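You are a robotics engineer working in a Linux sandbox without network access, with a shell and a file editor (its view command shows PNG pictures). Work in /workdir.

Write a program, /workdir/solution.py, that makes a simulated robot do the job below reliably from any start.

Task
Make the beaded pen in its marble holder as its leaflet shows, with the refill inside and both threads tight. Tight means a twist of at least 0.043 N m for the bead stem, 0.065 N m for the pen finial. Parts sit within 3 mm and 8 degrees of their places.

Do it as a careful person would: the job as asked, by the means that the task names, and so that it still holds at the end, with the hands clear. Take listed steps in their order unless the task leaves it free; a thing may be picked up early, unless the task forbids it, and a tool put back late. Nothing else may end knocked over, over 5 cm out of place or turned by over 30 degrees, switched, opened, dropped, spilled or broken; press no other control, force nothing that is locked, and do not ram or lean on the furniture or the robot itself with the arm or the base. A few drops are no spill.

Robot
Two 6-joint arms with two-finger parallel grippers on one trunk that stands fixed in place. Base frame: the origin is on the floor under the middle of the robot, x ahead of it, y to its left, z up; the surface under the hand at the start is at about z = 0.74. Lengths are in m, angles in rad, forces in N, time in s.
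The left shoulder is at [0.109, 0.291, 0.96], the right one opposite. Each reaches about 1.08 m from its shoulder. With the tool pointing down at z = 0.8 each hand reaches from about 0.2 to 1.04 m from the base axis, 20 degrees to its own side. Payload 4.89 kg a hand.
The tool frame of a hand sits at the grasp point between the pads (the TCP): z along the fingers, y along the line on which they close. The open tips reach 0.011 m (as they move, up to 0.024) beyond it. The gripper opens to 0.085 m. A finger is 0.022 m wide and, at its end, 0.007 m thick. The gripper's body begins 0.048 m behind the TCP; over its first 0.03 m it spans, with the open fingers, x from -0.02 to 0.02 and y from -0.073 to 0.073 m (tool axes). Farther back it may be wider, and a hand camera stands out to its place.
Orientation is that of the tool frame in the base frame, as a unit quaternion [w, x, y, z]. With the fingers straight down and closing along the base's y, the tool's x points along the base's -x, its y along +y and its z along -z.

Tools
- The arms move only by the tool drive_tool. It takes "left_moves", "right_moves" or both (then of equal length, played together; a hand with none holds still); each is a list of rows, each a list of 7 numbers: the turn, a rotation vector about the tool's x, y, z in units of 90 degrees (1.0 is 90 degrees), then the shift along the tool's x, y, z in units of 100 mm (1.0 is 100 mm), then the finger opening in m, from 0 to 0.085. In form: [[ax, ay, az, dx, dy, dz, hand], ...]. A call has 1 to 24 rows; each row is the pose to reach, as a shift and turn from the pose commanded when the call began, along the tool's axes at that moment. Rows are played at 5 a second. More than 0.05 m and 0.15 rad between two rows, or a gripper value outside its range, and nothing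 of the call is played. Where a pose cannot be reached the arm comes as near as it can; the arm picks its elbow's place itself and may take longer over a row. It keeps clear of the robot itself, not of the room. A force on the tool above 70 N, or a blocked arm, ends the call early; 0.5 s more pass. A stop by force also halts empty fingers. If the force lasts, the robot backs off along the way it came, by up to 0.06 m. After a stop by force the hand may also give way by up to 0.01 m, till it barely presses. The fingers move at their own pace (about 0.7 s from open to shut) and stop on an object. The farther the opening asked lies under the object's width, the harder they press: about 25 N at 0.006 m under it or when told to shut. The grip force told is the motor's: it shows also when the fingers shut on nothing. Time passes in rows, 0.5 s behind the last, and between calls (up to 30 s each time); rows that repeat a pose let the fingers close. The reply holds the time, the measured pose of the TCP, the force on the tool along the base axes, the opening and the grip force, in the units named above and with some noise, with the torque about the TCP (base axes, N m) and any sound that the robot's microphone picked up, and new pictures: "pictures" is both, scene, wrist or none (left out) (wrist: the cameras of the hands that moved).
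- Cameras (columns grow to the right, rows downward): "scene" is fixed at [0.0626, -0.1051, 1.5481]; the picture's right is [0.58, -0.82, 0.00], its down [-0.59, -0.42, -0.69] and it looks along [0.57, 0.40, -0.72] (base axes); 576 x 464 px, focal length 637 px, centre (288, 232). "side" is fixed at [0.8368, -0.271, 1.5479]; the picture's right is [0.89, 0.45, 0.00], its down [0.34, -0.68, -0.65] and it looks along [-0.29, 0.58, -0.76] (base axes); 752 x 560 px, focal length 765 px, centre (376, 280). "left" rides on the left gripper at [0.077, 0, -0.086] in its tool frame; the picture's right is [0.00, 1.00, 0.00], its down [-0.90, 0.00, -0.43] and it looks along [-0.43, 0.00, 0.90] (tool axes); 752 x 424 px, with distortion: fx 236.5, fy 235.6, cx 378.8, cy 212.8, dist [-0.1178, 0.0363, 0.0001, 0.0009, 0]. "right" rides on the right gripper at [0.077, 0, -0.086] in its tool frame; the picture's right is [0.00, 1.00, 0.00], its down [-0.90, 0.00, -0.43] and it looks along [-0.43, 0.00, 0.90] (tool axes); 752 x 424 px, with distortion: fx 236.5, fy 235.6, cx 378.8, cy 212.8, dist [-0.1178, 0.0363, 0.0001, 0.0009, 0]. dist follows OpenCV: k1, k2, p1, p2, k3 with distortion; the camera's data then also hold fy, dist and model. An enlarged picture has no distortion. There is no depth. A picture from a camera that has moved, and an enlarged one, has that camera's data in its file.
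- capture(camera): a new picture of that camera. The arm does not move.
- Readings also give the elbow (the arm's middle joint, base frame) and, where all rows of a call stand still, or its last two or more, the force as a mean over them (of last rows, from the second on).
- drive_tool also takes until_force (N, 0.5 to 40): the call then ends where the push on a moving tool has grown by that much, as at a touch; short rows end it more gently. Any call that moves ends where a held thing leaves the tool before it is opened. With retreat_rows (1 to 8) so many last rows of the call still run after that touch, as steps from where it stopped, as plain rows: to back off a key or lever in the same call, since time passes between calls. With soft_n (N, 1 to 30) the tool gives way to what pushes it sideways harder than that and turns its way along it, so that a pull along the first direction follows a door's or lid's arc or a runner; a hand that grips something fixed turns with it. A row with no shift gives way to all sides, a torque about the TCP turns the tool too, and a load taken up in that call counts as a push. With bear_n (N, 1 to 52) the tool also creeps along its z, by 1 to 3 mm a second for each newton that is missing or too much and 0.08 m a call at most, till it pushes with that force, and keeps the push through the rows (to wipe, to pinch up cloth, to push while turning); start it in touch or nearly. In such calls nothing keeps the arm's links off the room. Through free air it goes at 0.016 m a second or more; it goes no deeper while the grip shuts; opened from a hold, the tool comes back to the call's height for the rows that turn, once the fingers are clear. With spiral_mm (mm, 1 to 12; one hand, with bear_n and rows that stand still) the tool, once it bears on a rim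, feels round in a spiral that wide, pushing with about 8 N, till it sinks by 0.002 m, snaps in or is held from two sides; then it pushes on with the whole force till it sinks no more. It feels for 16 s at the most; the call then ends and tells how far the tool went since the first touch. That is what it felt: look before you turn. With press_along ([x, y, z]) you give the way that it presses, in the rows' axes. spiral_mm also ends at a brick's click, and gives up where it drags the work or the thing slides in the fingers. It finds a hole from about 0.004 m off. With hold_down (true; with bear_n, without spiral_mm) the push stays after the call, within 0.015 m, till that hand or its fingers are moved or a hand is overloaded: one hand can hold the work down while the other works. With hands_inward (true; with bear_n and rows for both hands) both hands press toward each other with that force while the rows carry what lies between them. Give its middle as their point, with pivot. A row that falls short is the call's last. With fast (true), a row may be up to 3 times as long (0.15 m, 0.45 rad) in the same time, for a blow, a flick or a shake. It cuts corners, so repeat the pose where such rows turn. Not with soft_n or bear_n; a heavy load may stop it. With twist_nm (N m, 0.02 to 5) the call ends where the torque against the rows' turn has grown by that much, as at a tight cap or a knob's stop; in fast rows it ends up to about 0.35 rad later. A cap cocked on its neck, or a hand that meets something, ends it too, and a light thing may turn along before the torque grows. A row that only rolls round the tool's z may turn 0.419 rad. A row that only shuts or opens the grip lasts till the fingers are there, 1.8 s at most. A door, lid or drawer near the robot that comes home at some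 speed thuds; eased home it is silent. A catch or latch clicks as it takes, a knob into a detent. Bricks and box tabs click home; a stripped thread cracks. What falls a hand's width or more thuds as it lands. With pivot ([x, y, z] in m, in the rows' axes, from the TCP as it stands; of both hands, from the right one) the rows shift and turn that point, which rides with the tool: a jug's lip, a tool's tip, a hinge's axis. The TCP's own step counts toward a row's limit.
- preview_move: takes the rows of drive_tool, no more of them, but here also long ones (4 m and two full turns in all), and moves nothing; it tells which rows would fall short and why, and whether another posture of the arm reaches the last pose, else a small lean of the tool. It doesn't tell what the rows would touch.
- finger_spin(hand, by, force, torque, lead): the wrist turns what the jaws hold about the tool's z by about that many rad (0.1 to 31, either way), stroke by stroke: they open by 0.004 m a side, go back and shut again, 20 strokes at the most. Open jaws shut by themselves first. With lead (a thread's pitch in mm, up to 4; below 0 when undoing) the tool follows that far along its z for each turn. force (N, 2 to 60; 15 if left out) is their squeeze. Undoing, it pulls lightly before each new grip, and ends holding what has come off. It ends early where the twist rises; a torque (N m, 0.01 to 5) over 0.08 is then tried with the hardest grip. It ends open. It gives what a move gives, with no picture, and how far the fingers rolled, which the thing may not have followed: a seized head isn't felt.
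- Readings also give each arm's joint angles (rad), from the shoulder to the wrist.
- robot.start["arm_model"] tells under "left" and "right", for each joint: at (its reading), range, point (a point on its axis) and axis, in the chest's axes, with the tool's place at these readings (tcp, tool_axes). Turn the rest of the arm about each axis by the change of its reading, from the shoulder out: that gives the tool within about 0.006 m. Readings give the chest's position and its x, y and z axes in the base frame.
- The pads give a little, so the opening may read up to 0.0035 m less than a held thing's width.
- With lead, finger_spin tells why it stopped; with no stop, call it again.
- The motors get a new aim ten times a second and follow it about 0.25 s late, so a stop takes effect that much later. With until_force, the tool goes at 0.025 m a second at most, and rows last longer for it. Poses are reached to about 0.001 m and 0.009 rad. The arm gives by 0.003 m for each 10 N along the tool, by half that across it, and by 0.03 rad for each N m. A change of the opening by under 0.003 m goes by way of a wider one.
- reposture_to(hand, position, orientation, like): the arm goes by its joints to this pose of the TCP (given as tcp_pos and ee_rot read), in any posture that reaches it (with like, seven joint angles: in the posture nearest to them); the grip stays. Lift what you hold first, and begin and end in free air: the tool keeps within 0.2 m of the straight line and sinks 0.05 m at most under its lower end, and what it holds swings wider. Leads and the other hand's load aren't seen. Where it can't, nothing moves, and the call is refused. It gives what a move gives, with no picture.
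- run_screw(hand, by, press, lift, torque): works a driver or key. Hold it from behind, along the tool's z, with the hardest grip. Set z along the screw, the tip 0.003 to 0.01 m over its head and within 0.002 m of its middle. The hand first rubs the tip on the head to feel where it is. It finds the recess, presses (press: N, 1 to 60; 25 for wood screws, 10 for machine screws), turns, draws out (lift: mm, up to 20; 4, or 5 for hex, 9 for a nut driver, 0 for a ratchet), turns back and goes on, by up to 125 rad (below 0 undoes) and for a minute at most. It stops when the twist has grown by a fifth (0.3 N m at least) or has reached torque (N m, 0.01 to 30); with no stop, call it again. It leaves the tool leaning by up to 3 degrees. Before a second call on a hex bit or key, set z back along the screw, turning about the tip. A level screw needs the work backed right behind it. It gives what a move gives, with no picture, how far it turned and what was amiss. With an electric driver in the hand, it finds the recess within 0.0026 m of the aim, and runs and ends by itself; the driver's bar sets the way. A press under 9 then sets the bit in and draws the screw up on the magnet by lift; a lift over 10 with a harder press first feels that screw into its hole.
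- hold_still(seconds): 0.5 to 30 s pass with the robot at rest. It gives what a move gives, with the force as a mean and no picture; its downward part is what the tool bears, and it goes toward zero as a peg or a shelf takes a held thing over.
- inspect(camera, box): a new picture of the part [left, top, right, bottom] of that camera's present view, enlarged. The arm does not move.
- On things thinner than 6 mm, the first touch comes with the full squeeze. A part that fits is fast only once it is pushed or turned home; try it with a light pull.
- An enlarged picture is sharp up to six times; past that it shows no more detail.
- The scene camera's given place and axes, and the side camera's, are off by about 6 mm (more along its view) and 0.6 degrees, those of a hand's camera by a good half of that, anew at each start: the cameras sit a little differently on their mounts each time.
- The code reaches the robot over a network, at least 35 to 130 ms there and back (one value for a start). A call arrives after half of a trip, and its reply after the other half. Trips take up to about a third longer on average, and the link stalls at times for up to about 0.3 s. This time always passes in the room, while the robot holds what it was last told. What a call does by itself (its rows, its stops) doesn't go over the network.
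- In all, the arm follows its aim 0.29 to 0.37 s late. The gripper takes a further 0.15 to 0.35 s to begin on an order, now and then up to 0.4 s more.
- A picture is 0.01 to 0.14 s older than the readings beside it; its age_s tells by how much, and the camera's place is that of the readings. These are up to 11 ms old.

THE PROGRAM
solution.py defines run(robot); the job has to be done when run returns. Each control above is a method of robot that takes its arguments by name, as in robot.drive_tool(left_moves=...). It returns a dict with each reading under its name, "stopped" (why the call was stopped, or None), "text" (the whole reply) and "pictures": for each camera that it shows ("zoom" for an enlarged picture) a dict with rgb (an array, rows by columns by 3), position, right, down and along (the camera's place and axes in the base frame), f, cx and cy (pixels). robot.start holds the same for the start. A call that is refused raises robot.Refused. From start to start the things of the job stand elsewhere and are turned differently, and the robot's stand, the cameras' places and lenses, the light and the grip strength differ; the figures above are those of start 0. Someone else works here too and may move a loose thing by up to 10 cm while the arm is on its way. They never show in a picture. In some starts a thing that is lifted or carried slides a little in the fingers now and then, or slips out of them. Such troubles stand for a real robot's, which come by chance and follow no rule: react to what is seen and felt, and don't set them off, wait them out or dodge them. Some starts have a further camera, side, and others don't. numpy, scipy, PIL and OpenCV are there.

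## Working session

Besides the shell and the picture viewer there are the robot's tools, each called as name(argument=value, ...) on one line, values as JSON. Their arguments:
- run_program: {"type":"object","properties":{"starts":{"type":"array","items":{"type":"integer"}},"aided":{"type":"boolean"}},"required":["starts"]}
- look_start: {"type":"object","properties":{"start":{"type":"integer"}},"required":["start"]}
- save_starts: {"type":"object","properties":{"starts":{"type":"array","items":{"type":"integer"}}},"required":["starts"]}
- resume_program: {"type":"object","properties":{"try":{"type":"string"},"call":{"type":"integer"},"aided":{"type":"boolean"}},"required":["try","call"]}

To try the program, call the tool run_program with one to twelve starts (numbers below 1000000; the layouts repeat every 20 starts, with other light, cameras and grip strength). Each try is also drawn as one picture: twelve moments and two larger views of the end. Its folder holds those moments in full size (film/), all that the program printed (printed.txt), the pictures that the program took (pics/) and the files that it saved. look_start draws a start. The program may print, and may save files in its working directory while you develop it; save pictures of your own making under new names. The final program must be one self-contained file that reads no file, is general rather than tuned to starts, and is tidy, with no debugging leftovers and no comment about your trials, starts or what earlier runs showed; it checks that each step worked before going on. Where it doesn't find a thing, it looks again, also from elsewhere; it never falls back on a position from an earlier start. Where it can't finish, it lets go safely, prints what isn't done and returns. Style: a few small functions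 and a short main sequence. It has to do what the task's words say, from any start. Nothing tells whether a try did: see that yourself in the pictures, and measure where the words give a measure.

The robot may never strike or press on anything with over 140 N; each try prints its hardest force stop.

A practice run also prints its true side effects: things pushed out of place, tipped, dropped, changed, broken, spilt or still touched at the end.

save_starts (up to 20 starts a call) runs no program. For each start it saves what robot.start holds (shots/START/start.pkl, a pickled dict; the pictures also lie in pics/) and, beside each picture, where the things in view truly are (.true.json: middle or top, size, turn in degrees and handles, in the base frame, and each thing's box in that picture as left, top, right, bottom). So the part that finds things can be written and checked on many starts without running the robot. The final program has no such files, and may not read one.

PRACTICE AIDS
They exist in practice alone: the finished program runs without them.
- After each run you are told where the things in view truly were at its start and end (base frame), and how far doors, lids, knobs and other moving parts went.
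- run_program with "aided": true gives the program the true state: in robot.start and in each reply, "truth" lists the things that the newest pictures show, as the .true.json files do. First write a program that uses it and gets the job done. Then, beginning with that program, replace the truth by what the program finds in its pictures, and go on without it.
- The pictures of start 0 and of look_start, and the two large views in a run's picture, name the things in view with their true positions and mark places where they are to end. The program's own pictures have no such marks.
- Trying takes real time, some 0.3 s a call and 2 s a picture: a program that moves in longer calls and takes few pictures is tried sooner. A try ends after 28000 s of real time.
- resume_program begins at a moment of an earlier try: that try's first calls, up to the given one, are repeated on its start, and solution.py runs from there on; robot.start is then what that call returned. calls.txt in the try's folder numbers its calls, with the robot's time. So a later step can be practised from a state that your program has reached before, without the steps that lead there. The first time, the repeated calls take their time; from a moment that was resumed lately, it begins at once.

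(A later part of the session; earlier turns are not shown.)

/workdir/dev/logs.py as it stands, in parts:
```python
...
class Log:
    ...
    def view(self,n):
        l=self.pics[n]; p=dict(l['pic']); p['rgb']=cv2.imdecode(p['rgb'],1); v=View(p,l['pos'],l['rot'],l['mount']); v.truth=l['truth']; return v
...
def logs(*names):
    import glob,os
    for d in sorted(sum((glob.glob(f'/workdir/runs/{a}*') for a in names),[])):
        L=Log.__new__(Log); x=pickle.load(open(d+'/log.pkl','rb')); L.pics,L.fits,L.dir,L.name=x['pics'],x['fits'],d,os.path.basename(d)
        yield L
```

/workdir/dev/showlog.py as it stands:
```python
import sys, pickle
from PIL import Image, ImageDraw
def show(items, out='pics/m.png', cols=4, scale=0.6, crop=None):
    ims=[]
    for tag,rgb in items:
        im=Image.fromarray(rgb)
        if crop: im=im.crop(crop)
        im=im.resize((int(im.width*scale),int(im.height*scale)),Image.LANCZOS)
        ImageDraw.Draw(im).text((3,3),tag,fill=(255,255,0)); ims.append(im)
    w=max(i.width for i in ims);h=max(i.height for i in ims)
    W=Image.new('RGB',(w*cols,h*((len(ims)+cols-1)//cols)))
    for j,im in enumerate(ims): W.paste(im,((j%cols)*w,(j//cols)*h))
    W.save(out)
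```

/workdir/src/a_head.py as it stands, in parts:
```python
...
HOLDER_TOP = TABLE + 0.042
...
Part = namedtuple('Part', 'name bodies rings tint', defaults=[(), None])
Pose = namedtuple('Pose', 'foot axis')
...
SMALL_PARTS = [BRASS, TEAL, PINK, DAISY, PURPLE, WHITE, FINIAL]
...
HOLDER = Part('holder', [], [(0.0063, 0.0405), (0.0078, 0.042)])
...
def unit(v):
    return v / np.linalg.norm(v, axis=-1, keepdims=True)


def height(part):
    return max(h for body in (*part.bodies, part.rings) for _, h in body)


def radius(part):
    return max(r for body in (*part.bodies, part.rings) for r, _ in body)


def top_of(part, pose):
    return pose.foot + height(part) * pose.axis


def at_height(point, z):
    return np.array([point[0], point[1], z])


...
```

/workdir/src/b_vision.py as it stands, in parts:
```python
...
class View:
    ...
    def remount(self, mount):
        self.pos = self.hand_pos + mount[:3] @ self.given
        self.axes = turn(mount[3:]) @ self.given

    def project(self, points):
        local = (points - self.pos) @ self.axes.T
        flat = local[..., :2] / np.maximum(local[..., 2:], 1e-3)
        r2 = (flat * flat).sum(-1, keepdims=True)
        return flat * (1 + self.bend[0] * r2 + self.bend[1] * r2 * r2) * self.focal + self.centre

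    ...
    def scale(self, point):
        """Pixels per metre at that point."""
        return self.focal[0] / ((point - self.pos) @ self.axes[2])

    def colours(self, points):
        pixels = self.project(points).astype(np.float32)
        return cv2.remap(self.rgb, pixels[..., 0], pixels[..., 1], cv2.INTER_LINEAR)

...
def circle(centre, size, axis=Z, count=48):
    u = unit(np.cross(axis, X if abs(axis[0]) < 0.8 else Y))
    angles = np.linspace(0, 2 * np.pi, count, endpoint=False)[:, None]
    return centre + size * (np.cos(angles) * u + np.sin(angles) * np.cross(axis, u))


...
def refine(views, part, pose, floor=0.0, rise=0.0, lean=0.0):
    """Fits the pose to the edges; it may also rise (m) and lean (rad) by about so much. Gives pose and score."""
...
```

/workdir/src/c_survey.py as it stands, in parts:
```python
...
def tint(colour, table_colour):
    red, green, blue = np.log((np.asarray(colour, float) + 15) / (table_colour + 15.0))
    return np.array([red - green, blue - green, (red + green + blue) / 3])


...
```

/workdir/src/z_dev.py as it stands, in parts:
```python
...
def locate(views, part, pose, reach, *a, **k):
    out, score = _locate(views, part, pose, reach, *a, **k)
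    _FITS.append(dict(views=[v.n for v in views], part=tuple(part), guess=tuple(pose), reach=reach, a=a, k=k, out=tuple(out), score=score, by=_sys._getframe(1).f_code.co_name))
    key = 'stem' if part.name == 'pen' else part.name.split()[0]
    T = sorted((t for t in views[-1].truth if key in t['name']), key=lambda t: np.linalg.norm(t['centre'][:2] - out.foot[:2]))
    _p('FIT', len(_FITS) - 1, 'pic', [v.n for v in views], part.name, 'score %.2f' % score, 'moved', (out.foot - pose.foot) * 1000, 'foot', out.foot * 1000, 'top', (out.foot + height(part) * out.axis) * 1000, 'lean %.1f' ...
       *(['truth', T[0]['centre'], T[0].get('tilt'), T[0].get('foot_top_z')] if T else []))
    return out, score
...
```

```bash
cd /workdir; cat src/e_job.py; cat src/z_dev.py
```

```text
# ---------------------------------------------------------------- finding and fetching

class Bench:
    """The two hands, and what is known of the table and of the pen so far."""

    def __init__(self, robot):
        self.robot, self.left, self.right = robot, Hand(robot, 'left'), Hand(robot, 'right')
        self.survey = self.holder = self.block = None
        self.stack = []


def look_over_table(bench, attempt):
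    """Maps the table from high up, from another place at each attempt."""
    middle = np.array([0.70, 0.27, 0]) if bench.holder is None else bench.holder
    dx, dy = [(0.03, 0.02), (0.08, 0.14), (-0.05, -0.08), (-0.08, 0.14), (0.08, -0.08)][attempt % 5]
    bench.left.travel(at_height(middle + [dx, dy, 0], TABLE + 0.37), 0.0, 0.22)
    bench.survey = Survey(bench.left.picture([141, 0, 611, 240]))


def sight_holder(hand, place, reach):
    view = hand.look(at_height(place, HOLDER_TOP), margin=0.01 + reach)
    pose, score = locate([view], HOLDER, Pose(place, Z), reach)
    return view, pose.foot, score


def find_holder(bench):
    for attempt in range(5):
        look_over_table(bench, attempt)
        place = bench.survey.holder()
        if place is not None:
            bench.left.travel(at_height(place, TRAVEL), 0.0)
            _, place, score = sight_holder(bench.left, place, 0.012)
            if score > 0.4:
                bench.holder = place
                return
    raise Failed('the holder is not found')


def calibrate(bench):
    """Finds the error of the left camera's mount from views of the holder's bore at several yaws and heights."""
    hand, marks = bench.left, []
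    for side, z, yaw in ((0, TRAVEL, 0), (0.14, TRAVEL, 0), (-0.12, TRAVEL, 0), (0, TRAVEL, 1.6),
                         (0, BARREL_TOP, 1.6), (0, BARREL_TOP, 0), (0, BARREL_TOP, -1.6)):
        hand.go(within_reach(at_height(bench.holder + side * Y, z)), yaw, opening=OPEN)
        view, place, score = sight_holder(hand, bench.holder, 0.008)
        if score < 0.4:
            return False
        marks.append((view, view.project(at_height(place, HOLDER_TOP))))
    spread = np.array([0.002] * 3 + [0.005] * 3)

    def misses(x):
        for view, _ in marks:
            view.remount(hand.mount + x[:6] * spread)
        bore = at_height(bench.holder + np.r_[x[6:], 0] * 1e-3, HOLDER_TOP)
        return np.concatenate([x[:6]] + [(view.project(bore) - pixel) / view.scale(bore) / 2e-4 for view, pixel in marks])

    fit = least_squares(misses, np.zeros(8))
    if np.abs(fit.fun[6:]).max() > 5:
        return False
    hand.mount = hand.mount + fit.x[:6] * spread
    bench.holder = bench.holder + np.r_[fit.x[6:], 0] * 1e-3
    return True


def seen_tint(view, part, pose):
    body = view.colours(circle(pose.foot + 0.9 * height(part) * pose.axis, 0.65 * radius(part), pose.axis)[None])[0]
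    around = view.colours(circle(at_height(pose.foot, TABLE), 0.02)[None])[0]
    return tint(np.median(body, 0), np.median(around, 0))


def has_colour(view, part, pose):
    seen = seen_tint(view, part, pose)
    return tint_gap(part, seen) < 0.45 and min(SMALL_PARTS, key=lambda other: tint_gap(other, seen)) is part


def take(hand, part, pose, yaw, looks, grip_z, floor=0.0):
    """Comes down on an upright part, finding it anew from each of the heights in looks, and grips it."""
    hand.travel(at_height(pose.foot, looks[0]), yaw, opening=OPEN)
    for z, reach in zip(looks, (0.014, 0.005)):
        if z != looks[0] and not hand.move(at_height(pose.foot, z), **({'until_force': 3} if floor else {})):
            return False
        view = hand.look(at_height(pose.foot, max(floor, TABLE)), pose.foot + height(part) * Z, margin=0.012 + reach)
        pose, score = locate([view], part, Pose(pose.foot, Z), reach, floor)
        if score < 0.5 or part.tint and z == looks[0] and not has_colour(view, part, pose):
            return False
    if not hand.move(at_height(pose.foot, grip_z), step=0.008, until_force=4):
        return False
    hand.grip(0.0)
    if hand.width < 0.0015:
        hand.release()
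        return False
    held = hand.to_tool(pose)
    hand.held = Pose(held.foot * [1, 0, 1], unit(held.axis * [1, 0, 1]))
    hand.go(hand.aim[0] + 0.035 * Z, step=0.012)
    return True


def fetch_from_block(bench, part):
    slot, foot, grip_z = {'stem': (-1, 0.027, 0.120), 'refill': (0, 0.010, 0.073), 'barrel': (1, 0.004, 0.086)}[part.name]
    for attempt in range(6):
        if attempt:
            look_over_table(bench, attempt - 1)
        block = bench.survey.block()
        if block:
            middle, row = block
            pose = Pose(at_height(middle + 0.045 * slot * row, TABLE + foot), Z)
            yaw = np.arctan2(row[1], row[0]) - np.copysign(0.4, row[1])
            if take(bench.left, part, pose, yaw, (TABLE + 0.168, TABLE + grip_z), TABLE + grip_z, BLOCK_TOP):
                return
    raise Failed(f'the {part.name} is not found')


def fetch_from_table(bench, part):
    for attempt in range(6):
        if attempt:
            look_over_table(bench, attempt - 1)
        for sighting in bench.survey.likely(part)[:3 if attempt else 1]:
            yaw = bench.survey.freest_yaw(sighting.place, bench.holder)
            if take(bench.left, part, Pose(sighting.place, Z), yaw, (TRAVEL, TABLE + 0.05), TABLE + 0.026):
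                return bench.survey.strike_off(sighting)
    raise Failed(f'the {part.name} is not found')


# ---------------------------------------------------------------- putting parts on

def raised(part, by):
    return Part(part.name, [[(r, h + by) for r, h in body] for body in part.bodies], [(r, h + by) for r, h in part.rings])


def stack_top(bench):
    return COLLAR_TOP + sum(height(part) for part in bench.stack)


def pen_model(bench):
    """The bare rod and what it rises from, over a foot on the table."""
    top = stack_top(bench) - TABLE
    below = raised(bench.stack[-1], top - height(bench.stack[-1])) if bench.stack else raised(
        Part('collar', STEM.bodies[:1], STEM.rings), top - 0.019)
    rod = [(0.0014, top), (0.0014, ROD_TOP - TABLE - 0.002), (0.0004, ROD_TOP - TABLE)]
    return Part('pen', below.bodies + [rod], below.rings)


STANDING_BARREL = raised(BARREL, BARREL_TOP - TABLE - height(BARREL))


def sight_target(bench, part, target, yaws, gap):
    """Hovers with the part over the target, and finds both: the target's top and axis, and the part in the hand."""
    hand = bench.left
    for attempt in range(3):
        if attempt:
            find_holder(bench)
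        top = bench.holder + height(target) * Z
        hover = top + (gap + hand.held.foot[2]) * Z
        hand.travel(hover, yaws[0])
        views = []
        for yaw in yaws:
            if yaw != hand.yaw:
                hand.roll(yaw)
            lowest = at_height(top, stack_top(bench) - 0.012 if target.name == 'pen' else top[2] - 0.01)
            views.append(hand.look(lowest, top, margin=0.016))
        if target is HOLDER:
            pose, score = locate(views, target, Pose(bench.holder, Z), 0.006)
        else:
            pose, score = locate(views, target, Pose(bench.holder, Z), 0.008 if target.name == 'pen' else 0.004,
                                 HOLDER_TOP, PEN_HINGE, lean=0.01)
        if score > 0.35:
            held = hand.to_world(hand.held)
            held, score = locate([hand.look(held.foot, top_of(part, held), margin=0.013)], part, held, 0.003, lean=0.005)
            hand.held = hand.to_tool(held)
            top = top_of(target, pose)
            return Pose(top, Z if target is HOLDER else unit(top - at_height(bench.holder, PEN_HINGE)))
    raise Failed(f'the {target.name} is not found')


def lower_into(hand, mouth, depth, force):
    """Lowers the held part's foot along the mouth's axis, by that depth at most; gives how deep it went."""
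    for _ in range(3):
        hand.go(mouth.foot + 0.003 * mouth.axis - downward(hand.yaw, hand.tilt) @ hand.held.foot, step=0.015)
        if np.linalg.norm(np.cross(hand.to_world(hand.held).foot - mouth.foot, mouth.axis)) < 0.0007:
            break
    hand.move(mouth.foot - depth * mouth.axis - downward(hand.yaw, hand.tilt) @ hand.held.foot, step=0.004, until_force=force)
    return (mouth.foot - hand.to_world(hand.held).foot) @ mouth.axis


def bring(bench, part, target, yaws, gap, depth, enough, force):
    """Sets the held part into or onto the target, trying anew while it stops short of enough depth."""
    for _ in range(4):
        mouth = sight_target(bench, part, target, yaws, gap)
        reached = lower_into(bench.left, mouth, depth, force)
        if reached > enough:
            return mouth
        bench.left.go(bench.left.aim[0] + (max(reached, 0) + gap) * Z, step=0.01)
    raise Failed(f'the {part.name} does not go on the {target.name}')


def let_go_and_rise(hand, z):
    hand.release()
    hand.go(at_height(hand.aim[0], z), step=0.03)


def shows_on_pen(bench, part):
    """Whether the part is seen where it belongs in the standing pen."""
    top = bench.holder + height(part) * Z
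    view = bench.left.look(top, at_height(top, max(HOLDER_TOP, TABLE + min(h for _, h in part.bodies[0]))), margin=0.016)
    return locate([view], part, Pose(bench.holder, Z), 0.007, HOLDER_TOP, PEN_HINGE, lean=0.01)[1] > 0.62


def stand_barrel(bench):
    hand = bench.left
    fetch_from_block(bench, BARREL)
    bring(bench, BARREL, HOLDER, [hand.yaw], 0.02, 0.039, 0.022, 8)
    let_go_and_rise(hand, TRAVEL)
    return shows_on_pen(bench, STANDING_BARREL)


def drop_in_refill(bench):
    hand = bench.left
    fetch_from_block(bench, REFILL)
    mouth = bring(bench, REFILL, STANDING_BARREL, [hand.yaw], 0.02, hand.held.foot[2] - 0.026, 0.025, 3)
    let_go_and_rise(hand, TRAVEL)
    hand.go(hand.aim[0] - 0.045 * hand.rot[:, 0])
    inside = np.stack([circle(mouth.foot - 0.01 * Z, size) for size in (0.001, 0.002, 0.003, 0.004)])
    colours = hand.look(mouth.foot).colours(inside).reshape(-1, 3)
    return np.mean([tint(colour, bench.survey.table_colour) @ [-1, 1, 0] > 0.3 for colour in colours]) > 0.1


def thread_bead(bench, part):
    hand = bench.left
    fetch_from_table(bench, part)
    first, seat = np.clip(hand.yaw, -1.3, 1.3), stack_top(bench)
    depth = min(ROD_TOP - seat - 0.001, hand.held.foot[2] + 0.042)
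    bring(bench, part, pen_model(bench), [first, first - np.copysign(1.4, first)], 0.019, depth, 0.007, 3)
    let_go_and_rise(hand, TRAVEL)
    if not shows_on_pen(bench, raised(part, seat - TABLE)):
        return False
    bench.stack.append(part)
    return True


# ---------------------------------------------------------------- the threads

PARK, PARK_YAW, LEVEL = np.array([0.56, -0.22, 1.0]), 0.35 - np.pi, np.pi / 2 - 0.2


def park_right_hand(bench):
    """Turns the right hand level, out of the left one's way."""
    hand = bench.right
    x, y, z, w = Rotation.from_matrix(downward(PARK_YAW, LEVEL)).as_quat().tolist()
    hand.read(bench.robot.reposture_to(hand='right', position=PARK.tolist(), orientation=[w, x, y, z],
                                       like=[0.05, 0.1, 0, 2.2, 0.5, -1.4, 0]))
    hand.aim_here()


def heading_to_pen(bench):
    return np.arctan2(bench.holder[1] + 0.42, bench.holder[0] - 0.06)


def hold_barrel(bench):
    hand, yaw = bench.right, heading_to_pen(bench) - np.pi
    ahead = downward(yaw, LEVEL)[:, 2]
    grip = at_height(bench.holder, TABLE + 0.063) - 0.01 * ahead
    hand.go(grip - 0.1 * ahead + 0.04 * Z, yaw, opening=0.04)
    hand.go(grip - 0.045 * ahead)
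    if not hand.move(grip, step=0.01, until_force=4):
        raise Failed('the right hand does not get round the barrel')
    hand.go(grip)
    hand.grip(0.0)
    if not 0.008 < hand.width < 0.014:
        raise Failed('the right hand does not hold the barrel')


def free_barrel(bench):
    hand = bench.right
    hand.grip(0.04)
    hand.go(hand.aim[0] - 0.07 * hand.rot[:, 2], step=0.02)
    hand.go(PARK, PARK_YAW)


def twist(bench):
    """The torque on the pen's threads, as both wrists felt it at the left hand's last call."""
    reply = bench.left.reply
    left, right = (reply[hand.side + '_ft_torque'][2] - np.cross(bench.holder - hand.pos, reply[hand.side + '_force'])[2]
                   for hand in (bench.left, bench.right))
    return (left - right) / 2


def run_down(hand, turns, pitch, squeeze):
    """Spins what is between the fingers down its thread, stroke by stroke, and ends with the fingers open."""
    width, hand.held = hand.width, None
    for stroke in range(int(np.ceil(turns * 2 * np.pi / 5))):
        if stroke:
            hand.roll(2.5)
        hand.grip(max(0.0, width - squeeze))
        hand.roll(-2.5, sink=pitch * 5 / (2 * np.pi))
        hand.grip(width + 0.008)


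def tighten(bench, point, step, needed):
    """Grips and turns about the upright through point, step by step, till the twist is surely over the needed one."""
    hand, felt = bench.left, [0.0] * 12
    hand.grip(0.0)
    lever = hand.aim[1].T @ (point - hand.aim[0])
    for _ in range(36):
        rising = felt[-1] < needed + 0.04
        yaw = hand.yaw - step * rising
        hand.move(point - downward(yaw, hand.tilt) @ lever, yaw)
        felt.append(twist(bench))
        if len(felt) > 14 and any(np.mean(felt[-n:]) > needed + 0.052 / np.sqrt(n) for n in (3, 6, 12)):
            return True
    return False


def screw_in_stem(bench):
    hand = bench.left
    fetch_from_block(bench, STEM)
    hand.travel(at_height(hand.aim[0], TRAVEL))
    hold_barrel(bench)
    mouth = bring(bench, STEM, STANDING_BARREL, [heading_to_pen(bench) + 1.5], 0.025, 0.006, 0.002, 3)
    run_down(hand, 3.9, 0.0008, 0.006)
    collar = at_height(mouth.foot, COLLAR_TOP - 0.0055)
    yaw = heading_to_pen(bench) - 1.2
    grip = collar - 0.017 * downward(yaw, -0.5)[:, 2]
    hand.travel(grip + 0.03 * Z, yaw, -0.5, opening=0.024)
    hand.move(grip, step=0.008, until_force=3)
    hand.go(grip)
    tight = tighten(bench, collar, 0.05, 0.043)
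    hand.grip(0.024)
    hand.go(at_height(hand.aim[0], TRAVEL), step=0.03)
    free_barrel(bench)
    return tight


def screw_on_finial(bench):
    hand = bench.left
    fetch_from_table(bench, FINIAL)
    hand.travel(at_height(bench.holder, TRAVEL), 1.0)
    hold_barrel(bench)
    mouth = bring(bench, FINIAL, pen_model(bench), [1.0, 2.4], 0.019, 0.006, 0.001, 3)
    run_down(hand, 7.1, 0.00065, 0.003)
    hand.roll(0.0)
    tight = tighten(bench, at_height(mouth.foot, ROD_TOP), 0.035, 0.065)
    hand.grip(OPEN)
    hand.grip(0.012)
    free_barrel(bench)
    upright = at_height(bench.holder, hand.aim[0][2])
    upright = upright + 0.0015 * unit(upright - hand.pos)
    for _ in range(2):
        hand.go(upright)
    let_go_and_rise(hand, TRAVEL + 0.01)
    return tight


def do(step, bench, *parts):
    for _ in range(3):
        try:
            if step(bench, *parts):
                return
        except Slipped:
            bench.left.release()
        look_over_table(bench, 0)
    raise Failed(step.__name__)


def run(robot):
    bench = Bench(robot)
    try:
        park_right_hand(bench)
        for _ in range(3):
            find_holder(bench)
            if calibrate(bench):
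                break
        look_over_table(bench, 0)
        do(stand_barrel, bench)
        do(drop_in_refill, bench)
        do(screw_in_stem, bench)
        for part in BEADS:
            do(thread_bead, bench, part)
        do(screw_on_finial, bench)
        print('Done.')
    except Failed as error:
        print('Not done:', error)


# ================================================================ development logging
import pickle as _pickle, sys as _sys, traceback as _tb, time as _time
np.set_printoptions(precision=1, suppress=True, linewidth=200)
_LOG, _FITS, _T, _OUT = [], [], [0.0], []
def _p(*a):
    _OUT.append('%6.1f ' % _T[0] + ' '.join(str(x) for x in a))
class _Spy:
    def __init__(self, robot):
        self._r, self.Refused, self.n = robot, robot.Refused, 0
        self.start = dict(robot.start)
        if 'left' not in self.start.get('pictures', {}) or 'right' not in self.start.get('pictures', {}):
            self.start['pictures'] = {s: robot.capture(camera=s)['pictures'][s] for s in ('left', 'right')}
    def __getattr__(self, name):
        f = getattr(self._r, name)
        def call(**kw):
            r = f(**kw); self.n += 1; self.last = r
            _T[0] = r.get('time', _T[0])
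            if r['stopped'] and 'as was asked' not in r['stopped']: _p('STOP', r['stopped'], '|', r['text'][-300:].replace('\n', ' ; '))
            extra = [l for l in r['text'].split('\n') if 'sound' in l.lower() or 'heard' in l.lower()]
            if name not in ('inspect', 'capture'):
                side = 'right' if 'right_moves' in kw or kw.get('hand') == 'right' else 'left'
                _p('   #%d' % self.n, name[:5], side[0], len(kw.get(side + '_moves', [])), np.array(r[side + '_tcp_pos']) * 1000, 'F', r[side + '_force'], 'Tz', r['left_ft_torque'][2], r['right_ft_torque'][2], 'w', r[side + '_gripper_width'], 'g', r[side + '_grasp_force'], (r['stopped'] or '')[:60], *extra)
            return r
        return call
_picture = Hand.picture
def _pic(self, box):
    v = _picture(self, box); r = self.robot.last; p = dict(r['pictures']['zoom'])
    p['rgb'] = cv2.imencode('.png', p['rgb'])[1]
    v.n = len(_LOG); v.truth = r.get('truth', [])
    _LOG.append(dict(pic=p, pos=self.pos, rot=self.rot, mount=self.mount.copy(), truth=v.truth, call=self.robot.n, by=_sys._getframe(2).f_code.co_name, width=self.width))
    return v
Hand.picture = _pic
_locate = locate
def locate(views, part, pose, reach, *a, **k):
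    out, score = _locate(views, part, pose, reach, *a, **k)
    _FITS.append(dict(views=[v.n for v in views], part=tuple(part), guess=tuple(pose), reach=reach, a=a, k=k, out=tuple(out), score=score, by=_sys._getframe(1).f_code.co_name))
    key = 'stem' if part.name == 'pen' else part.name.split()[0]
    T = sorted((t for t in views[-1].truth if key in t['name']), key=lambda t: np.linalg.norm(t['centre'][:2] - out.foot[:2]))
    _p('FIT', len(_FITS) - 1, 'pic', [v.n for v in views], part.name, 'score %.2f' % score, 'moved', (out.foot - pose.foot) * 1000, 'foot', out.foot * 1000, 'top', (out.foot + height(part) * out.axis) * 1000, 'lean %.1f' % np.degrees(np.arccos(min(1, abs(out.axis[2])))),
       *(['truth', T[0]['centre'], T[0].get('tilt'), T[0].get('foot_top_z')] if T else []))
    return out, score
def _trace(name):
    f = globals()[name]
    def g(*a, **k):
        r = f(*a, **k)
        _p('<' + name, *[x.name for x in a if isinstance(x, Part)], '->', np.round(r, 4).tolist() if isinstance(r, (float, np.ndarray)) else r if isinstance(r, (bool, np.bool_)) else '')
        return r
    globals()[name] = g
for _n in ('calibrate', 'take', 'lower_into', 'twist', 'tighten', 'look_over_table', 'stand_barrel', 'drop_in_refill', 'screw_in_stem', 'thread_bead', 'screw_on_finial', *globals().get('_MORE', ())):
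    if _n in globals(): _trace(_n)
_Bench = Bench
def Bench(robot):
    global _B
    _B = _Bench(robot)
    return _B
_run = run
def run(robot):
    t0 = _time.time()
    try:
        globals().get('_main', _run)(_Spy(robot))
    except Exception:
        _p(_tb.format_exc()); print(_tb.format_exc()[-1200:])
    finally:
        _p('mount', _B.left.mount * 1000, 'holder', _B.holder)
        open('trace.txt', 'w').write('\n'.join(_OUT) + '\n')
        _pickle.dump(dict(pics=_LOG, fits=_FITS), open('log.pkl', 'wb'))
        print('sim %.0f s, real %.0f s, %d pictures' % (_T[0], _time.time() - t0, len(_LOG)))
```

```bash
cd /workdir; ls dev runs; cat dev/logs.py dev/events.py dev/slides.py; nproc; free -g
```

```text
dev:
base.py
e1.py
e2.py
e3.py
e4.py
e5.py
e6.py
e7.py
e8.py
events.py
inhand.py
kin.py
layouts.py
logs.py
showlog.py
slides.py
t1.py
tsurvey.py
vis.py
x1.py
x2.py

runs:
002_start0
003_start0
004_start0
005_start0
006_start0
007_start0
008_start0
009_start0
010_start101
010_start102
010_start103
010_start107
010_start110
010_start114
010_start116
010_start119
011_start0
012_start0
013_start0
014_start0
015_start1
015_start2
015_start3
015_start4
016_start10
016_start11
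016_start2
016_start5
016_start6
016_start7
016_start8
016_start9
017_start12
017_start13
017_start14
017_start15
017_start16
017_start17
017_start18
017_start19
017_start20
017_start21
017_start22
017_start23
018_start12
018_start16
018_start21
018_start22
import sys,pickle,time; sys.path.insert(0,'/workdir/dev')
exec(''.join(open('/workdir/src/'+f).read() for f in sorted(__import__('os').listdir('/workdir/src')) if f.endswith('.py') and f[0]<'z'))
from showlog import show
np.set_printoptions(precision=2,suppress=True,linewidth=190)
class Log:
    def __init__(self,run):
        import glob
        self.dir=glob.glob(f'/workdir/runs/{run}*')[0]
        d=pickle.load(open(self.dir+'/log.pkl','rb')); self.pics,self.fits=d['pics'],d['fits']
    def view(self,n):
        l=self.pics[n]; p=dict(l['pic']); p['rgb']=cv2.imdecode(p['rgb'],1); v=View(p,l['pos'],l['rot'],l['mount']); v.truth=l['truth']; return v
    def refit(self,k,**kw):
        f=self.fits[k]; return locate([self.view(n) for n in f['views']],Part(*f['part']),Pose(*f['guess']),f['reach'],*f['a'],**{**f['k'],**kw})
    def drawn(self,k,pose=None,i=-1):
        f=self.fits[k]; v=self.view(f['views'][i])
        return ('%d %s %.2f'%(k,f['part'][0],f['score']),draw(v,Part(*f['part']),pose or Pose(*f['out']),f['a'][0] if f['a'] else 0))
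def draw(v,part,pose,floor=0,img=None):
    img=v.rgb.copy() if img is None else img
    for p in v.project(outline(v,part,pose,floor)[0]): cv2.circle(img,tuple(np.round(p).astype(int).tolist()),1,(0,255,0),-1)
    return img
def logs(*names):
    import glob,os
    for d in sorted(sum((glob.glob(f'/workdir/runs/{a}*') for a in names),[])):
        L=Log.__new__(Log); x=pickle.load(open(d+'/log.pkl','rb')); L.pics,L.fits,L.dir,L.name=x['pics'],x['fits'],d,os.path.basename(d)
        yield L
import sys,glob,re
for d in sorted(sum((glob.glob(f'/workdir/runs/{a}*') for a in sys.argv[1:]),[])):
    out=[];tw=[];g=0;n=0
    for l in open(d+'/trace.txt'):
        t=l.split()[0] if l.split() else ''
        m=re.search(r' g (\S+)',l)
        if m and ' l ' in l: g=max(g,float(m[1]))
        if 'STOP' in l: out.append(t+' '+l.split('STOP')[1][:70].strip())
        elif '-> False' in l or 'Traceback' in l or 'SLIP' in l: out.append(' '.join(l.split()))
        elif '<look_over' in l:
            n+=1
            if n>2: out.append(t+' survey')
        elif '<twist' in l: tw.append(float(l.split()[-1]))
        elif '<tighten' in l: out.append('tw(%d) %s'%(len(tw),' '.join('%.2f'%x for x in tw[-3:]))); tw=[]
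        elif '<lower_into' in l: out.append('%.0f'%(1000*float(l.split()[-1])))
        elif re.search('sound|heard',l,re.I): out.append(t+' SOUND '+l.split(' g ')[-1][5:90].strip())
    print(d.split('/')[-1],'grip',g,' | '.join(out))
import sys; sys.path.insert(0,'/workdir/dev')
from logs import *
import glob,os
for d in sorted(sum((glob.glob(f'/workdir/runs/{a}*') for a in sys.argv[1:]),[])):
    L=Log.__new__(Log); x=pickle.load(open(d+'/log.pkl','rb')); L.pics,L.fits=x['pics'],x['fits']
    out=[]
    for f in L.fits:
        name=f['part'][0]
        if f['by'] in('sight_target','sight_held') and name not in('pen','holder') and f['guess'][0][2]>0.76:
            T=sorted((t for t in L.pics[f['views'][-1]]['truth'] if name.split()[0] in t['name']),key=lambda t:abs(t['centre'][2]-f['out'][0][2]))
            if T:
                h=height(Part(*f['part'])); c=f['out'][0]+h/2*f['out'][1]
                e=(np.array(T[0]['centre'])-c)*1000
                out.append('%s %.0f,%.0f,%.0f/%s'%(name[:3],*e,T[0]['tilt']))
    print(os.path.basename(d),' '.join(out).replace('-0','0'))
2
               total        used        free      shared  buff/cache   available
Mem:               3           0           3           0           0           3
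Swap:              0           0           0
```

```bash
cd /workdir; ls runs/017_start22 runs/017_start22/film | head -50; cat runs/017_start22/printed.txt | head -20; ls shots | head -30; python3 dev/events.py 016 | head -80
```

```text
runs/017_start22:
calls.txt
film
film.png
log.pkl
pics
printed.txt
solution.py
trace.txt

runs/017_start22/film:
00_0s.png
01_26s.png
02_43s.png
03_67s.png
04_90s.png
05_109s.png
06_141s.png
07_171s.png
08_215s.png
09_268s.png
10_317s.png
11_394s.png
Not done: the brass bead is not found
sim 394 s, real 998 s, 71 pictures
0
1
10
11
12
13
14
15
16
17
18
19
2
3
4
5
6
7
8
9
016_start10 grip 42.7 36 | 38 | 4 | tw(10) 0.09 0.09 0.07 | 68 | 67 | 65 | 54 | 37 | 26 | 15 | 349.8 <take finial -> False | 353.9 survey | 2 | tw(6) 0.09 0.11 0.12
016_start11 grip 41.6 30 | 31 | 33 | 38 | 4 | tw(14) 0.10 0.06 0.10 | 67 | 66 | 65 | 53 | 37 | 25 | 16 | 2 | tw(3) 0.12 0.13 0.11
016_start2 grip 28.6 36 | 35 | 4 | tw(13) 0.07 0.09 0.08 | 68 | 68 | 65 | 53 | 38 | 321.2 <take white bead -> False | 323.4 survey | 328.4 <take white bead -> False | 25 | 16 | 379.5 <take finial -> False | 382.3 survey | 2 | tw(3) 0.12 0.11 0.11
016_start5 grip 38.5 36 | 36 | 4 | tw(8) 0.09 0.07 0.08 | 67 | 69 | 65 | 53 | 37 | 26 | 16 | 2 | tw(13) 0.11 0.12 0.09
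016_start6 grip 21.5 36 | 38 | 4 | tw(14) 0.07 0.09 0.07 | 69 | 70 | 66 | 52 | 37 | 310.1 <take white bead -> False | 313.8 survey | 24 | 15 | 2 | tw(10) 0.11 0.10 0.11
016_start7 grip 41.3 36 | 36 | 4 | tw(6) 0.08 0.09 0.07 | 68 | 68 | 65 | 53 | 37 | 25 | 15 | 2 | tw(3) 0.13 0.13 0.10
016_start8 grip 24.6 36 | 38 | 4 | tw(11) 0.09 0.08 0.05 | 69 | 68 | 65 | 52 | 38 | 24 | 15 | 2 | tw(3) 0.09 0.10 0.11
016_start9 grip 43.6 14 | 36 | 37 | 4 | tw(9) 0.10 0.10 0.08 | 68 | 68 | 64 | 53 | 36 | 25 | 15 | 2 | tw(3) 0.24 0.21 0.23
```

```bash
cd /workdir; cat > dev/onpen.py <<'EOF'
import sys; sys.path.insert(0,'/workdir/dev')
from logs import *
P={p.name:p for p in SMALL_PARTS}
rows={}
for L in logs(*sys.argv[1:]):
    for k,f in enumerate(L.fits):
        if f['by']=='shows_on_pen' and 'bead' in f['part'][0]:
            v=L.view(f['views'][0]); part=Part(*f['part']); pose=Pose(*f['out']); base=P[part.name]
            top=height(part); h=height(base)
            # front half of the bead's side
            mid=pose.foot+(top-0.35*h)*pose.axis
            ring=circle(mid,radius(base),pose.axis); tow=unit((v.pos-mid)*[1,1,0])
            ring=ring[(ring-mid)@tow>0.4*radius(base)]
            side=np.median(v.colours(ring[None])[0],0)
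            topc=np.median(v.colours(circle(pose.foot+(top-0.1*h)*pose.axis,0.7*radius(base),pose.axis)[None])[0],0)
            tab=np.percentile(v.rgb.reshape(-1,3),50,axis=0)
            rows.setdefault((part.name,round(top,3)),[]).append((L.name,f['score'],tint(side,tab),tint(topc,tab),k))
for key,r in rows.items():
    s=np.array([x[1] for x in r]); a=np.array([x[2] for x in r]); b=np.array([x[3] for x in r])
    print(key,len(r),'score %.2f..%.2f'%(s.min(),s.max()),'side',a.min(0),a.max(0),'top',b.min(0),b.max(0),'want',P[key[0]].tint)
EOF
python3 dev/onpen.py 015 016 017; cat dev/showlog.py
```

```text
('brass bead', np.float64(0.104)) 23 score 0.78..0.85 side [ 0.16 -0.55 -0.6 ] [ 0.21 -0.4  -0.31] top [ 0.12 -0.71 -0.45] [ 0.23 -0.34 -0.27] want (0.2, -0.62, -0.25)
('teal bead', np.float64(0.114)) 23 score 0.79..0.85 side [-0.72 -0.05 -0.72] [-0.43  0.   -0.24] top [-0.79 -0.02 -0.46] [-0.71  0.01 -0.21] want (-0.68, 0.0, -0.35)
('pink bead', np.float64(0.126)) 23 score 0.79..0.83 side [ 0.58  0.28 -0.59] [ 0.8   0.51 -0.14] top [ 0.77  0.47 -0.28] [ 0.84  0.53 -0.05] want (0.77, 0.46, -0.15)
('daisy bead', np.float64(0.142)) 23 score 0.73..0.82 side [-0.05 -0.   -1.28] [ 0.01  0.06 -0.9 ] top [-0.05  0.04 -1.15] [ 0.    0.09 -0.9 ] want (0.0, 0.05, -0.85)
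('purple bead', np.float64(0.154)) 23 score 0.69..0.85 side [ 0.15  0.53 -0.73] [ 0.22  0.74 -0.16] top [ 0.21  0.69 -0.51] [ 0.25  0.76 -0.13] want (0.21, 0.69, -0.3)
('white bead', np.float64(0.164)) 23 score 0.58..0.81 side [-0.02 -0.05 -0.3 ] [ 0.   -0.01  0.36] top [-0.03 -0.03 -0.05] [-0.   -0.01  0.39] want (0.0, 0.0, 0.28)
('brass bead', np.float64(0.172)) 19 score 0.83..0.88 side [ 0.19 -0.61 -0.65] [ 0.23 -0.53 -0.28] top [ 0.18 -0.73 -0.57] [ 0.22 -0.54 -0.39] want (0.2, -0.62, -0.25)
import sys, pickle
from PIL import Image, ImageDraw
def show(items, out='pics/m.png', cols=4, scale=0.6, crop=None):
    ims=[]
    for tag,rgb in items:
        im=Image.fromarray(rgb)
        if crop: im=im.crop(crop)
        im=im.resize((int(im.width*scale),int(im.height*scale)),Image.LANCZOS)
        ImageDraw.Draw(im).text((3,3),tag,fill=(255,255,0)); ims.append(im)
    w=max(i.width for i in ims);h=max(i.height for i in ims)
    W=Image.new('RGB',(w*cols,h*((len(ims)+cols-1)//cols)))
    for j,im in enumerate(ims): W.paste(im,((j%cols)*w,(j//cols)*h))
    W.save(out)
```

```bash
cd /workdir; cat > dev/tcal.py <<'EOF'
import sys; sys.path.insert(0,'/workdir/dev')
from logs import *
def fit_mount(views, mount, holder, spread):
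    def guess(x):
        for view in views:
            view.remount(mount + x[:6] * spread)
        return holder + np.r_[x[6:], 0] * 1e-3
    x=np.zeros(8)
    for rnd in range(2):
        place=guess(x)
        found=[locate([view], HOLDER, Pose(place, Z), 0.008) for view in views]
        pixels=[view.project(top_of(HOLDER,pose)) for view,(pose,_) in zip(views,found)]
        def misses(x):
            bore=at_height(guess(x),HOLDER_TOP)
            return np.concatenate([x[:6]]+[(view.project(bore)-pixel)/view.scale(bore)/2e-4 for view,pixel in zip(views,pixels)])
        fit=least_squares(misses,x); x=fit.x
        print('   ',rnd,np.array([s for _,s in found]),'x',x[:6]*spread*1000,'res %.1f'%np.abs(fit.fun[6:]).max(),guess(x)[:2]*1000)
for L in logs(*sys.argv[1:]):
    ks=[k for k,f in enumerate(L.fits) if f['by']=='sight_holder']
    views=[L.view(L.fits[k]['views'][0]) for k in ks[1:8]]
    print(L.name,len(views),[t['centre'] for t in views[0].truth if 'holder' in t['name']])
    fit_mount(views,L.pics[L.fits[ks[1]]['views'][0]]['mount'],np.array(L.fits[ks[0]]['out'][0]),np.array([.003,.003,.007,.006,.006,.006]))
EOF
python3 dev/tcal.py 018 017_start1[2-6]
```

```text
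017_start12 5 [[0.635, 0.23, 0.761]]
    0 [0.81 0.82 0.7  0.72 0.82] x [-2.22  1.11 -4.91 -1.15  5.09  2.09] res 0.9 [634.98 230.06]
    1 [0.82 0.83 0.81 0.79 0.87] x [-2.26  1.18 -5.17 -1.29  4.96  1.91] res 0.9 [634.92 230.03]
017_start13 5 [[0.735, 0.23, 0.761]]
    0 [0.82 0.82 0.63 0.62 0.79] x [-2.2   1.17 -1.3  -0.82  0.48 -0.81] res 1.5 [735.21 229.73]
    1 [0.83 0.82 0.77 0.8  0.88] x [-2.19  1.21 -1.47 -0.89  0.49 -0.82] res 1.6 [735.18 229.71]
017_start14 5 [[0.685, 0.28, 0.761]]
    0 [0.82 0.82 0.58 0.51 0.63] x [ 2.93  0.4   2.78  2.46 -3.12 -0.32] res 1.0 [684.94 279.88]
    1 [0.84 0.83 0.55 0.59 0.56] x [ 2.61  0.83  2.48  1.44 -4.23 -1.14] res 0.7 [685.04 280.01]
017_start15 5 [[0.685, 0.23, 0.761]]
    0 [0.79 0.8  0.55 0.58 0.63] x [-1.24 -0.85 -4.47 -2.54 -4.47 -2.62] res 0.2 [685.29 229.92]
    1 [0.8  0.82 0.8  0.8  0.87] x [-1.18 -0.72 -4.56 -3.06 -4.35 -2.43] res 0.5 [685.18 229.87]
017_start16 5 [[0.735, 0.23, 0.761]]
    0 [0.76 0.75 0.53 0.53 0.57] x [ 0.6  -3.33  7.97  0.57 -5.87 -2.37] res 1.7 [734.59 229.56]
    1 [0.81 0.82 0.75 0.81 0.87] x [ 0.54 -3.15  8.09  0.46 -5.62 -3.91] res 1.2 [734.95 229.75]
018_start12 7 [[0.635, 0.23, 0.761]]
    0 [0.79 0.83 0.79 0.8  0.65 0.71 0.76] x [-2.16  1.59 -2.87 -3.17  5.    7.17] res 1.2 [635.15 230.13]
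    1 [0.81 0.85 0.8  0.81 0.78 0.82 0.85] x [-2.19  1.74 -2.78 -3.79  4.85  7.14] res 1.3 [635.11 230.1 ]
018_start16 7 [[0.735, 0.23, 0.761]]
    0 [0.76 0.84 0.75 0.75 0.47 0.48 0.54] x [-0.14 -2.88  8.9  -1.1  -9.58  5.88] res 2.2 [734.74 229.39]
    1 [0.81 0.87 0.79 0.82 0.79 0.79 0.9 ] x [ -0.44  -2.97   8.72   0.22 -10.63   5.74] res 1.5 [735.06 229.59]
018_start21 7 [[0.735, 0.23, 0.761]]
    0 [0.84 0.88 0.83 0.83 0.68 0.63 0.76] x [ 2.31  2.95  5.45 -2.28 -6.66 -4.27] res 1.1 [735.09 229.84]
    1 [0.83 0.87 0.83 0.83 0.85 0.83 0.9 ] x [ 2.31  2.79  5.35 -1.54 -6.6  -4.24] res 0.9 [735.13 229.87]
018_start22 7 [[0.835, 0.23, 0.761]]
    0 [0.8  0.86 0.8  0.79 0.51 0.55 0.66] x [-1.24 -2.73  8.11  1.    3.21 -1.45] res 2.1 [834.84 229.81]
    1 [0.82 0.85 0.83 0.81 0.79 0.82 0.87] x [-1.19 -2.41  8.09  0.41  3.18 -1.51] res 0.5 [835.06 229.94]
```

```bash
cd /workdir; cat > dev/tslide.py <<'EOF'
import sys; sys.path.insert(0,'/workdir/dev')
from logs import *
for L in logs(*sys.argv[1:]):
    out=[]
    for f in L.fits:
        name=f['part'][0]
        if f['by'] in('sight_target','sight_held') and name not in('pen','holder') and f['guess'][0][2]>0.76 and f['reach']==0.003:
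            v=L.view(f['views'][-1]); part=Part(*f['part']); held=Pose(*f['guess'])
            T=sorted((t for t in v.truth if name.split()[0] in t['name']),key=lambda t:abs(t['centre'][2]-f['out'][0][2]))
            if not T: continue
            pose,score=locate([v],part,held,0.005,lean=0.005)
            x=v.hand_rot[:,0]
            mid=lambda p:p.foot+height(part)/2*p.axis
            shift=(mid(pose)-mid(held))@x
            if shift>0.001:
                ray=mid(pose)-v.pos
                pose,score=refine([v],part,Pose(pose.foot-ray*shift/(ray@x),pose.axis),lean=0.005)
            e=v.hand_rot.T@(np.array(T[0]['centre'])-mid(pose))*1000
            out.append('%s%s %.1f %.0f,%.0f,%.0f'%('*' if shift>0.001 else '',name[:3],shift*1000,*e))
    print(L.name[4:],'|'.join(out).replace('-0,','0,').replace(',-0',',0'))
EOF
python3 dev/tslide.py 016 017
```

```text
start10 bar -0.3 1,0,0|ref 0.1 0,0,-1|ste -0.1 0,0,0|bra -0.4 0,0,0|tea 0.2 1,0,1|pin -0.6 0,0,0|dai 0.0 0,0,0|pur 0.1 0,0,0|whi 0.1 0,0,0|*bra 1.1 1,0,-1|fin 0.1 1,0,0
start11 bar -0.0 -1,0,-1|bar -0.1 1,0,0|bar 0.3 1,0,0|ref -0.3 0,0,0|ste -0.4 0,0,0|bra 0.2 0,0,0|tea 0.0 0,0,0|pin 0.1 0,0,0|dai 0.2 0,-1,0|pur 0.1 0,0,0|whi 0.0 0,-1,0|bra 0.2 0,1,0|fin 0.1 1,0,0
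start2 bar -0.2 -1,0,0|ref 0.2 0,0,0|ste -0.8 0,1,0|bra 0.8 -1,0,0|tea 0.3 0,0,0|pin 0.5 -1,-1,0|dai 0.7 -1,0,0|pur 0.6 -1,0,0|whi 0.3 0,0,0|bra 0.6 -1,0,0|fin 0.3 1,0,0
start5 bar 0.3 0,0,0|ref 0.2 0,0,0|ste -0.2 -1,-1,0|*bra 1.0 1,0,-1|tea 0.2 0,0,1|pin -0.1 0,0,0|dai 0.5 0,0,0|pur 0.2 0,-1,0|whi 0.2 0,0,1|bra 0.4 0,0,0|fin -0.0 1,0,0
start6 bar -0.2 0,0,0|ref -0.1 0,0,0|ste -0.6 0,-1,0|bra 0.2 0,0,0|tea -0.3 0,0,-1|pin -0.2 0,0,-1|dai 0.2 0,-1,0|pur -0.2 0,0,0|whi -0.1 -1,0,0|bra 0.0 0,0,0|fin 0.1 1,0,0
start7 bar 0.0 -1,0,1|ref -0.1 0,0,0|ste -0.4 0,1,1|bra 0.5 -1,0,0|tea 0.4 -1,0,0|pin 0.2 -1,0,0|dai 0.3 -1,0,1|pur -0.3 0,0,-1|whi -0.1 0,0,0|bra 0.5 0,0,0|fin -0.1 0,1,0
start8 bar 0.4 -1,0,0|ref -0.4 0,0,-1|ste 0.3 -1,0,0|bra -0.2 0,0,0|tea -0.0 0,0,0|pin 0.5 0,0,0|dai 0.1 -1,0,0|pur 0.1 -1,0,0|whi 0.4 0,0,0|bra -0.3 0,0,0|fin -0.2 1,0,0
start9 bar 0.1 0,0,0|bar 0.1 -1,1,0|ref -0.0 0,0,0|ste -0.2 -1,0,0|bra 0.5 0,0,0|tea 0.0 0,1,0|pin 0.5 0,0,-1|dai 0.2 0,1,0|pur -1.5 1,0,-2|whi 0.4 -1,0,0|bra -0.1 0,0,1|fin -0.3 0,0,0
start12 bar 0.3 0,0,1|ref -0.2 1,1,0|ste 0.3 0,0,1|bra -0.2 -1,0,-1|tea -0.2 0,0,-1|pin -0.3 0,0,0|dai -1.1 1,0,-1|pur -0.2 0,0,0|whi 0.1 0,0,1|bra -0.2 0,0,-1|*fin 1.3 1,0,0|fin 0.1 -2,0,2|fin 0.1 -1,0,2|fin 0.0 -1,0,2
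start13 bar 0.3 -1,0,0|bar -0.1 0,0,0|ref 0.1 0,0,0|ste -0.3 0,0,0|bra -0.0 0,0,0|tea 0.1 0,0,0|pin -0.4 0,0,1|dai 0.2 0,0,-1|pur -0.2 0,0,0|whi 0.2 0,0,0|bra -0.2 0,0,-1|fin -0.1 0,0,0
start14 bar -0.3 0,0,1|ref 0.4 0,0,0|ste -0.5 0,0,0|bra 0.2 1,0,0|tea -0.6 1,0,0|pin -0.5 1,0,0|dai -0.7 1,0,0|pur 0.1 1,0,0|whi -0.3 1,0,0
start15 bar 0.2 -1,0,0|ref -0.0 -1,0,0|ste -0.5 -1,0,0|bra 0.7 0,0,0|tea 0.6 0,0,0|pin 0.5 -1,1,0|dai 0.2 -1,0,0|pur 0.4 -1,0,0|whi 0.6 -1,0,0|bra 0.3 0,0,0|fin 0.2 0,0,0
start16 *bar 1.7 0,0,0|ref -0.6 1,-1,0|ste 0.0 0,-1,-1|bra -0.4 0,0,0|tea -2.1 2,0,-1|pin -2.1 1,0,-1|dai -0.3 2,0,0|pur -0.2 1,0,0|*whi 1.3 0,0,1
start17 bar 0.0 1,0,1|ref 0.2 0,0,0|ste -0.5 0,0,1|bra -0.2 0,0,0|tea -0.2 0,0,0|pin 0.0 -1,0,0|dai -0.2 1,0,0|pur -0.1 0,0,0|whi -0.5 0,0,0|bra 0.4 1,0,0|fin 0.2 0,0,0
start18 bar -0.1 0,0,1|ref -0.4 0,0,0|ste -0.2 -1,-1,0|bra 0.5 0,0,0|tea 0.2 0,-1,0|pin -0.2 0,0,0|dai 0.4 0,0,0|pur 0.1 0,0,0|whi 0.4 0,0,0|bra -0.1 0,0,0|fin -0.1 1,0,0
start19 bar -0.3 1,0,0|ref 0.3 1,0,0|ste -0.9 0,0,0|bra -1.0 1,0,-1|tea 0.5 0,0,1|pin -0.3 0,0,0|dai -0.1 0,0,0|pur -0.2 0,1,0|whi -0.4 0,0,-1|bra -0.2 0,0,0|fin -0.3 0,0,0
start20 bar 0.1 0,1,0|ref -0.3 0,0,0|ste -0.5 0,0,1|bra 0.1 -1,1,-1|tea 0.3 0,0,0|pin 0.1 0,0,0|dai -2.6 2,1,-2|pur -0.4 1,0,0|whi 0.1 -1,0,0|bra 0.2 0,-1,0|fin 0.0 0,0,0
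start21 bar -0.4 1,0,0|ref -0.1 1,1,0|ste 0.5 0,0,0|bra -0.6 1,0,0|tea -0.3 1,0,0|pin -0.3 2,0,-1|dai -0.6 1,0,0|pur -0.9 2,0,1|whi -0.5 0,0,0
start22 bar 0.0 0,0,0|ref 0.4 0,0,0|ste -0.4 -1,0,0|bra -0.2 0,0,-1|tea -0.1 0,0,-1|pin -0.5 1,0,1|dai -0.1 0,1,1|pur -0.3 1,0,0|whi -0.1 0,0,0
start23 bar 0.0 0,0,0|ref 0.1 1,0,0|ste -0.8 0,0,1|bra -0.2 0,0,0|tea -2.3 1,0,0|pin 0.3 0,0,0|dai 0.2 1,-1,0|pur -0.2 0,-1,0|whi 0.0 1,0,0|bra 0.1 0,0,0|fin 0.1 1,0,0
```

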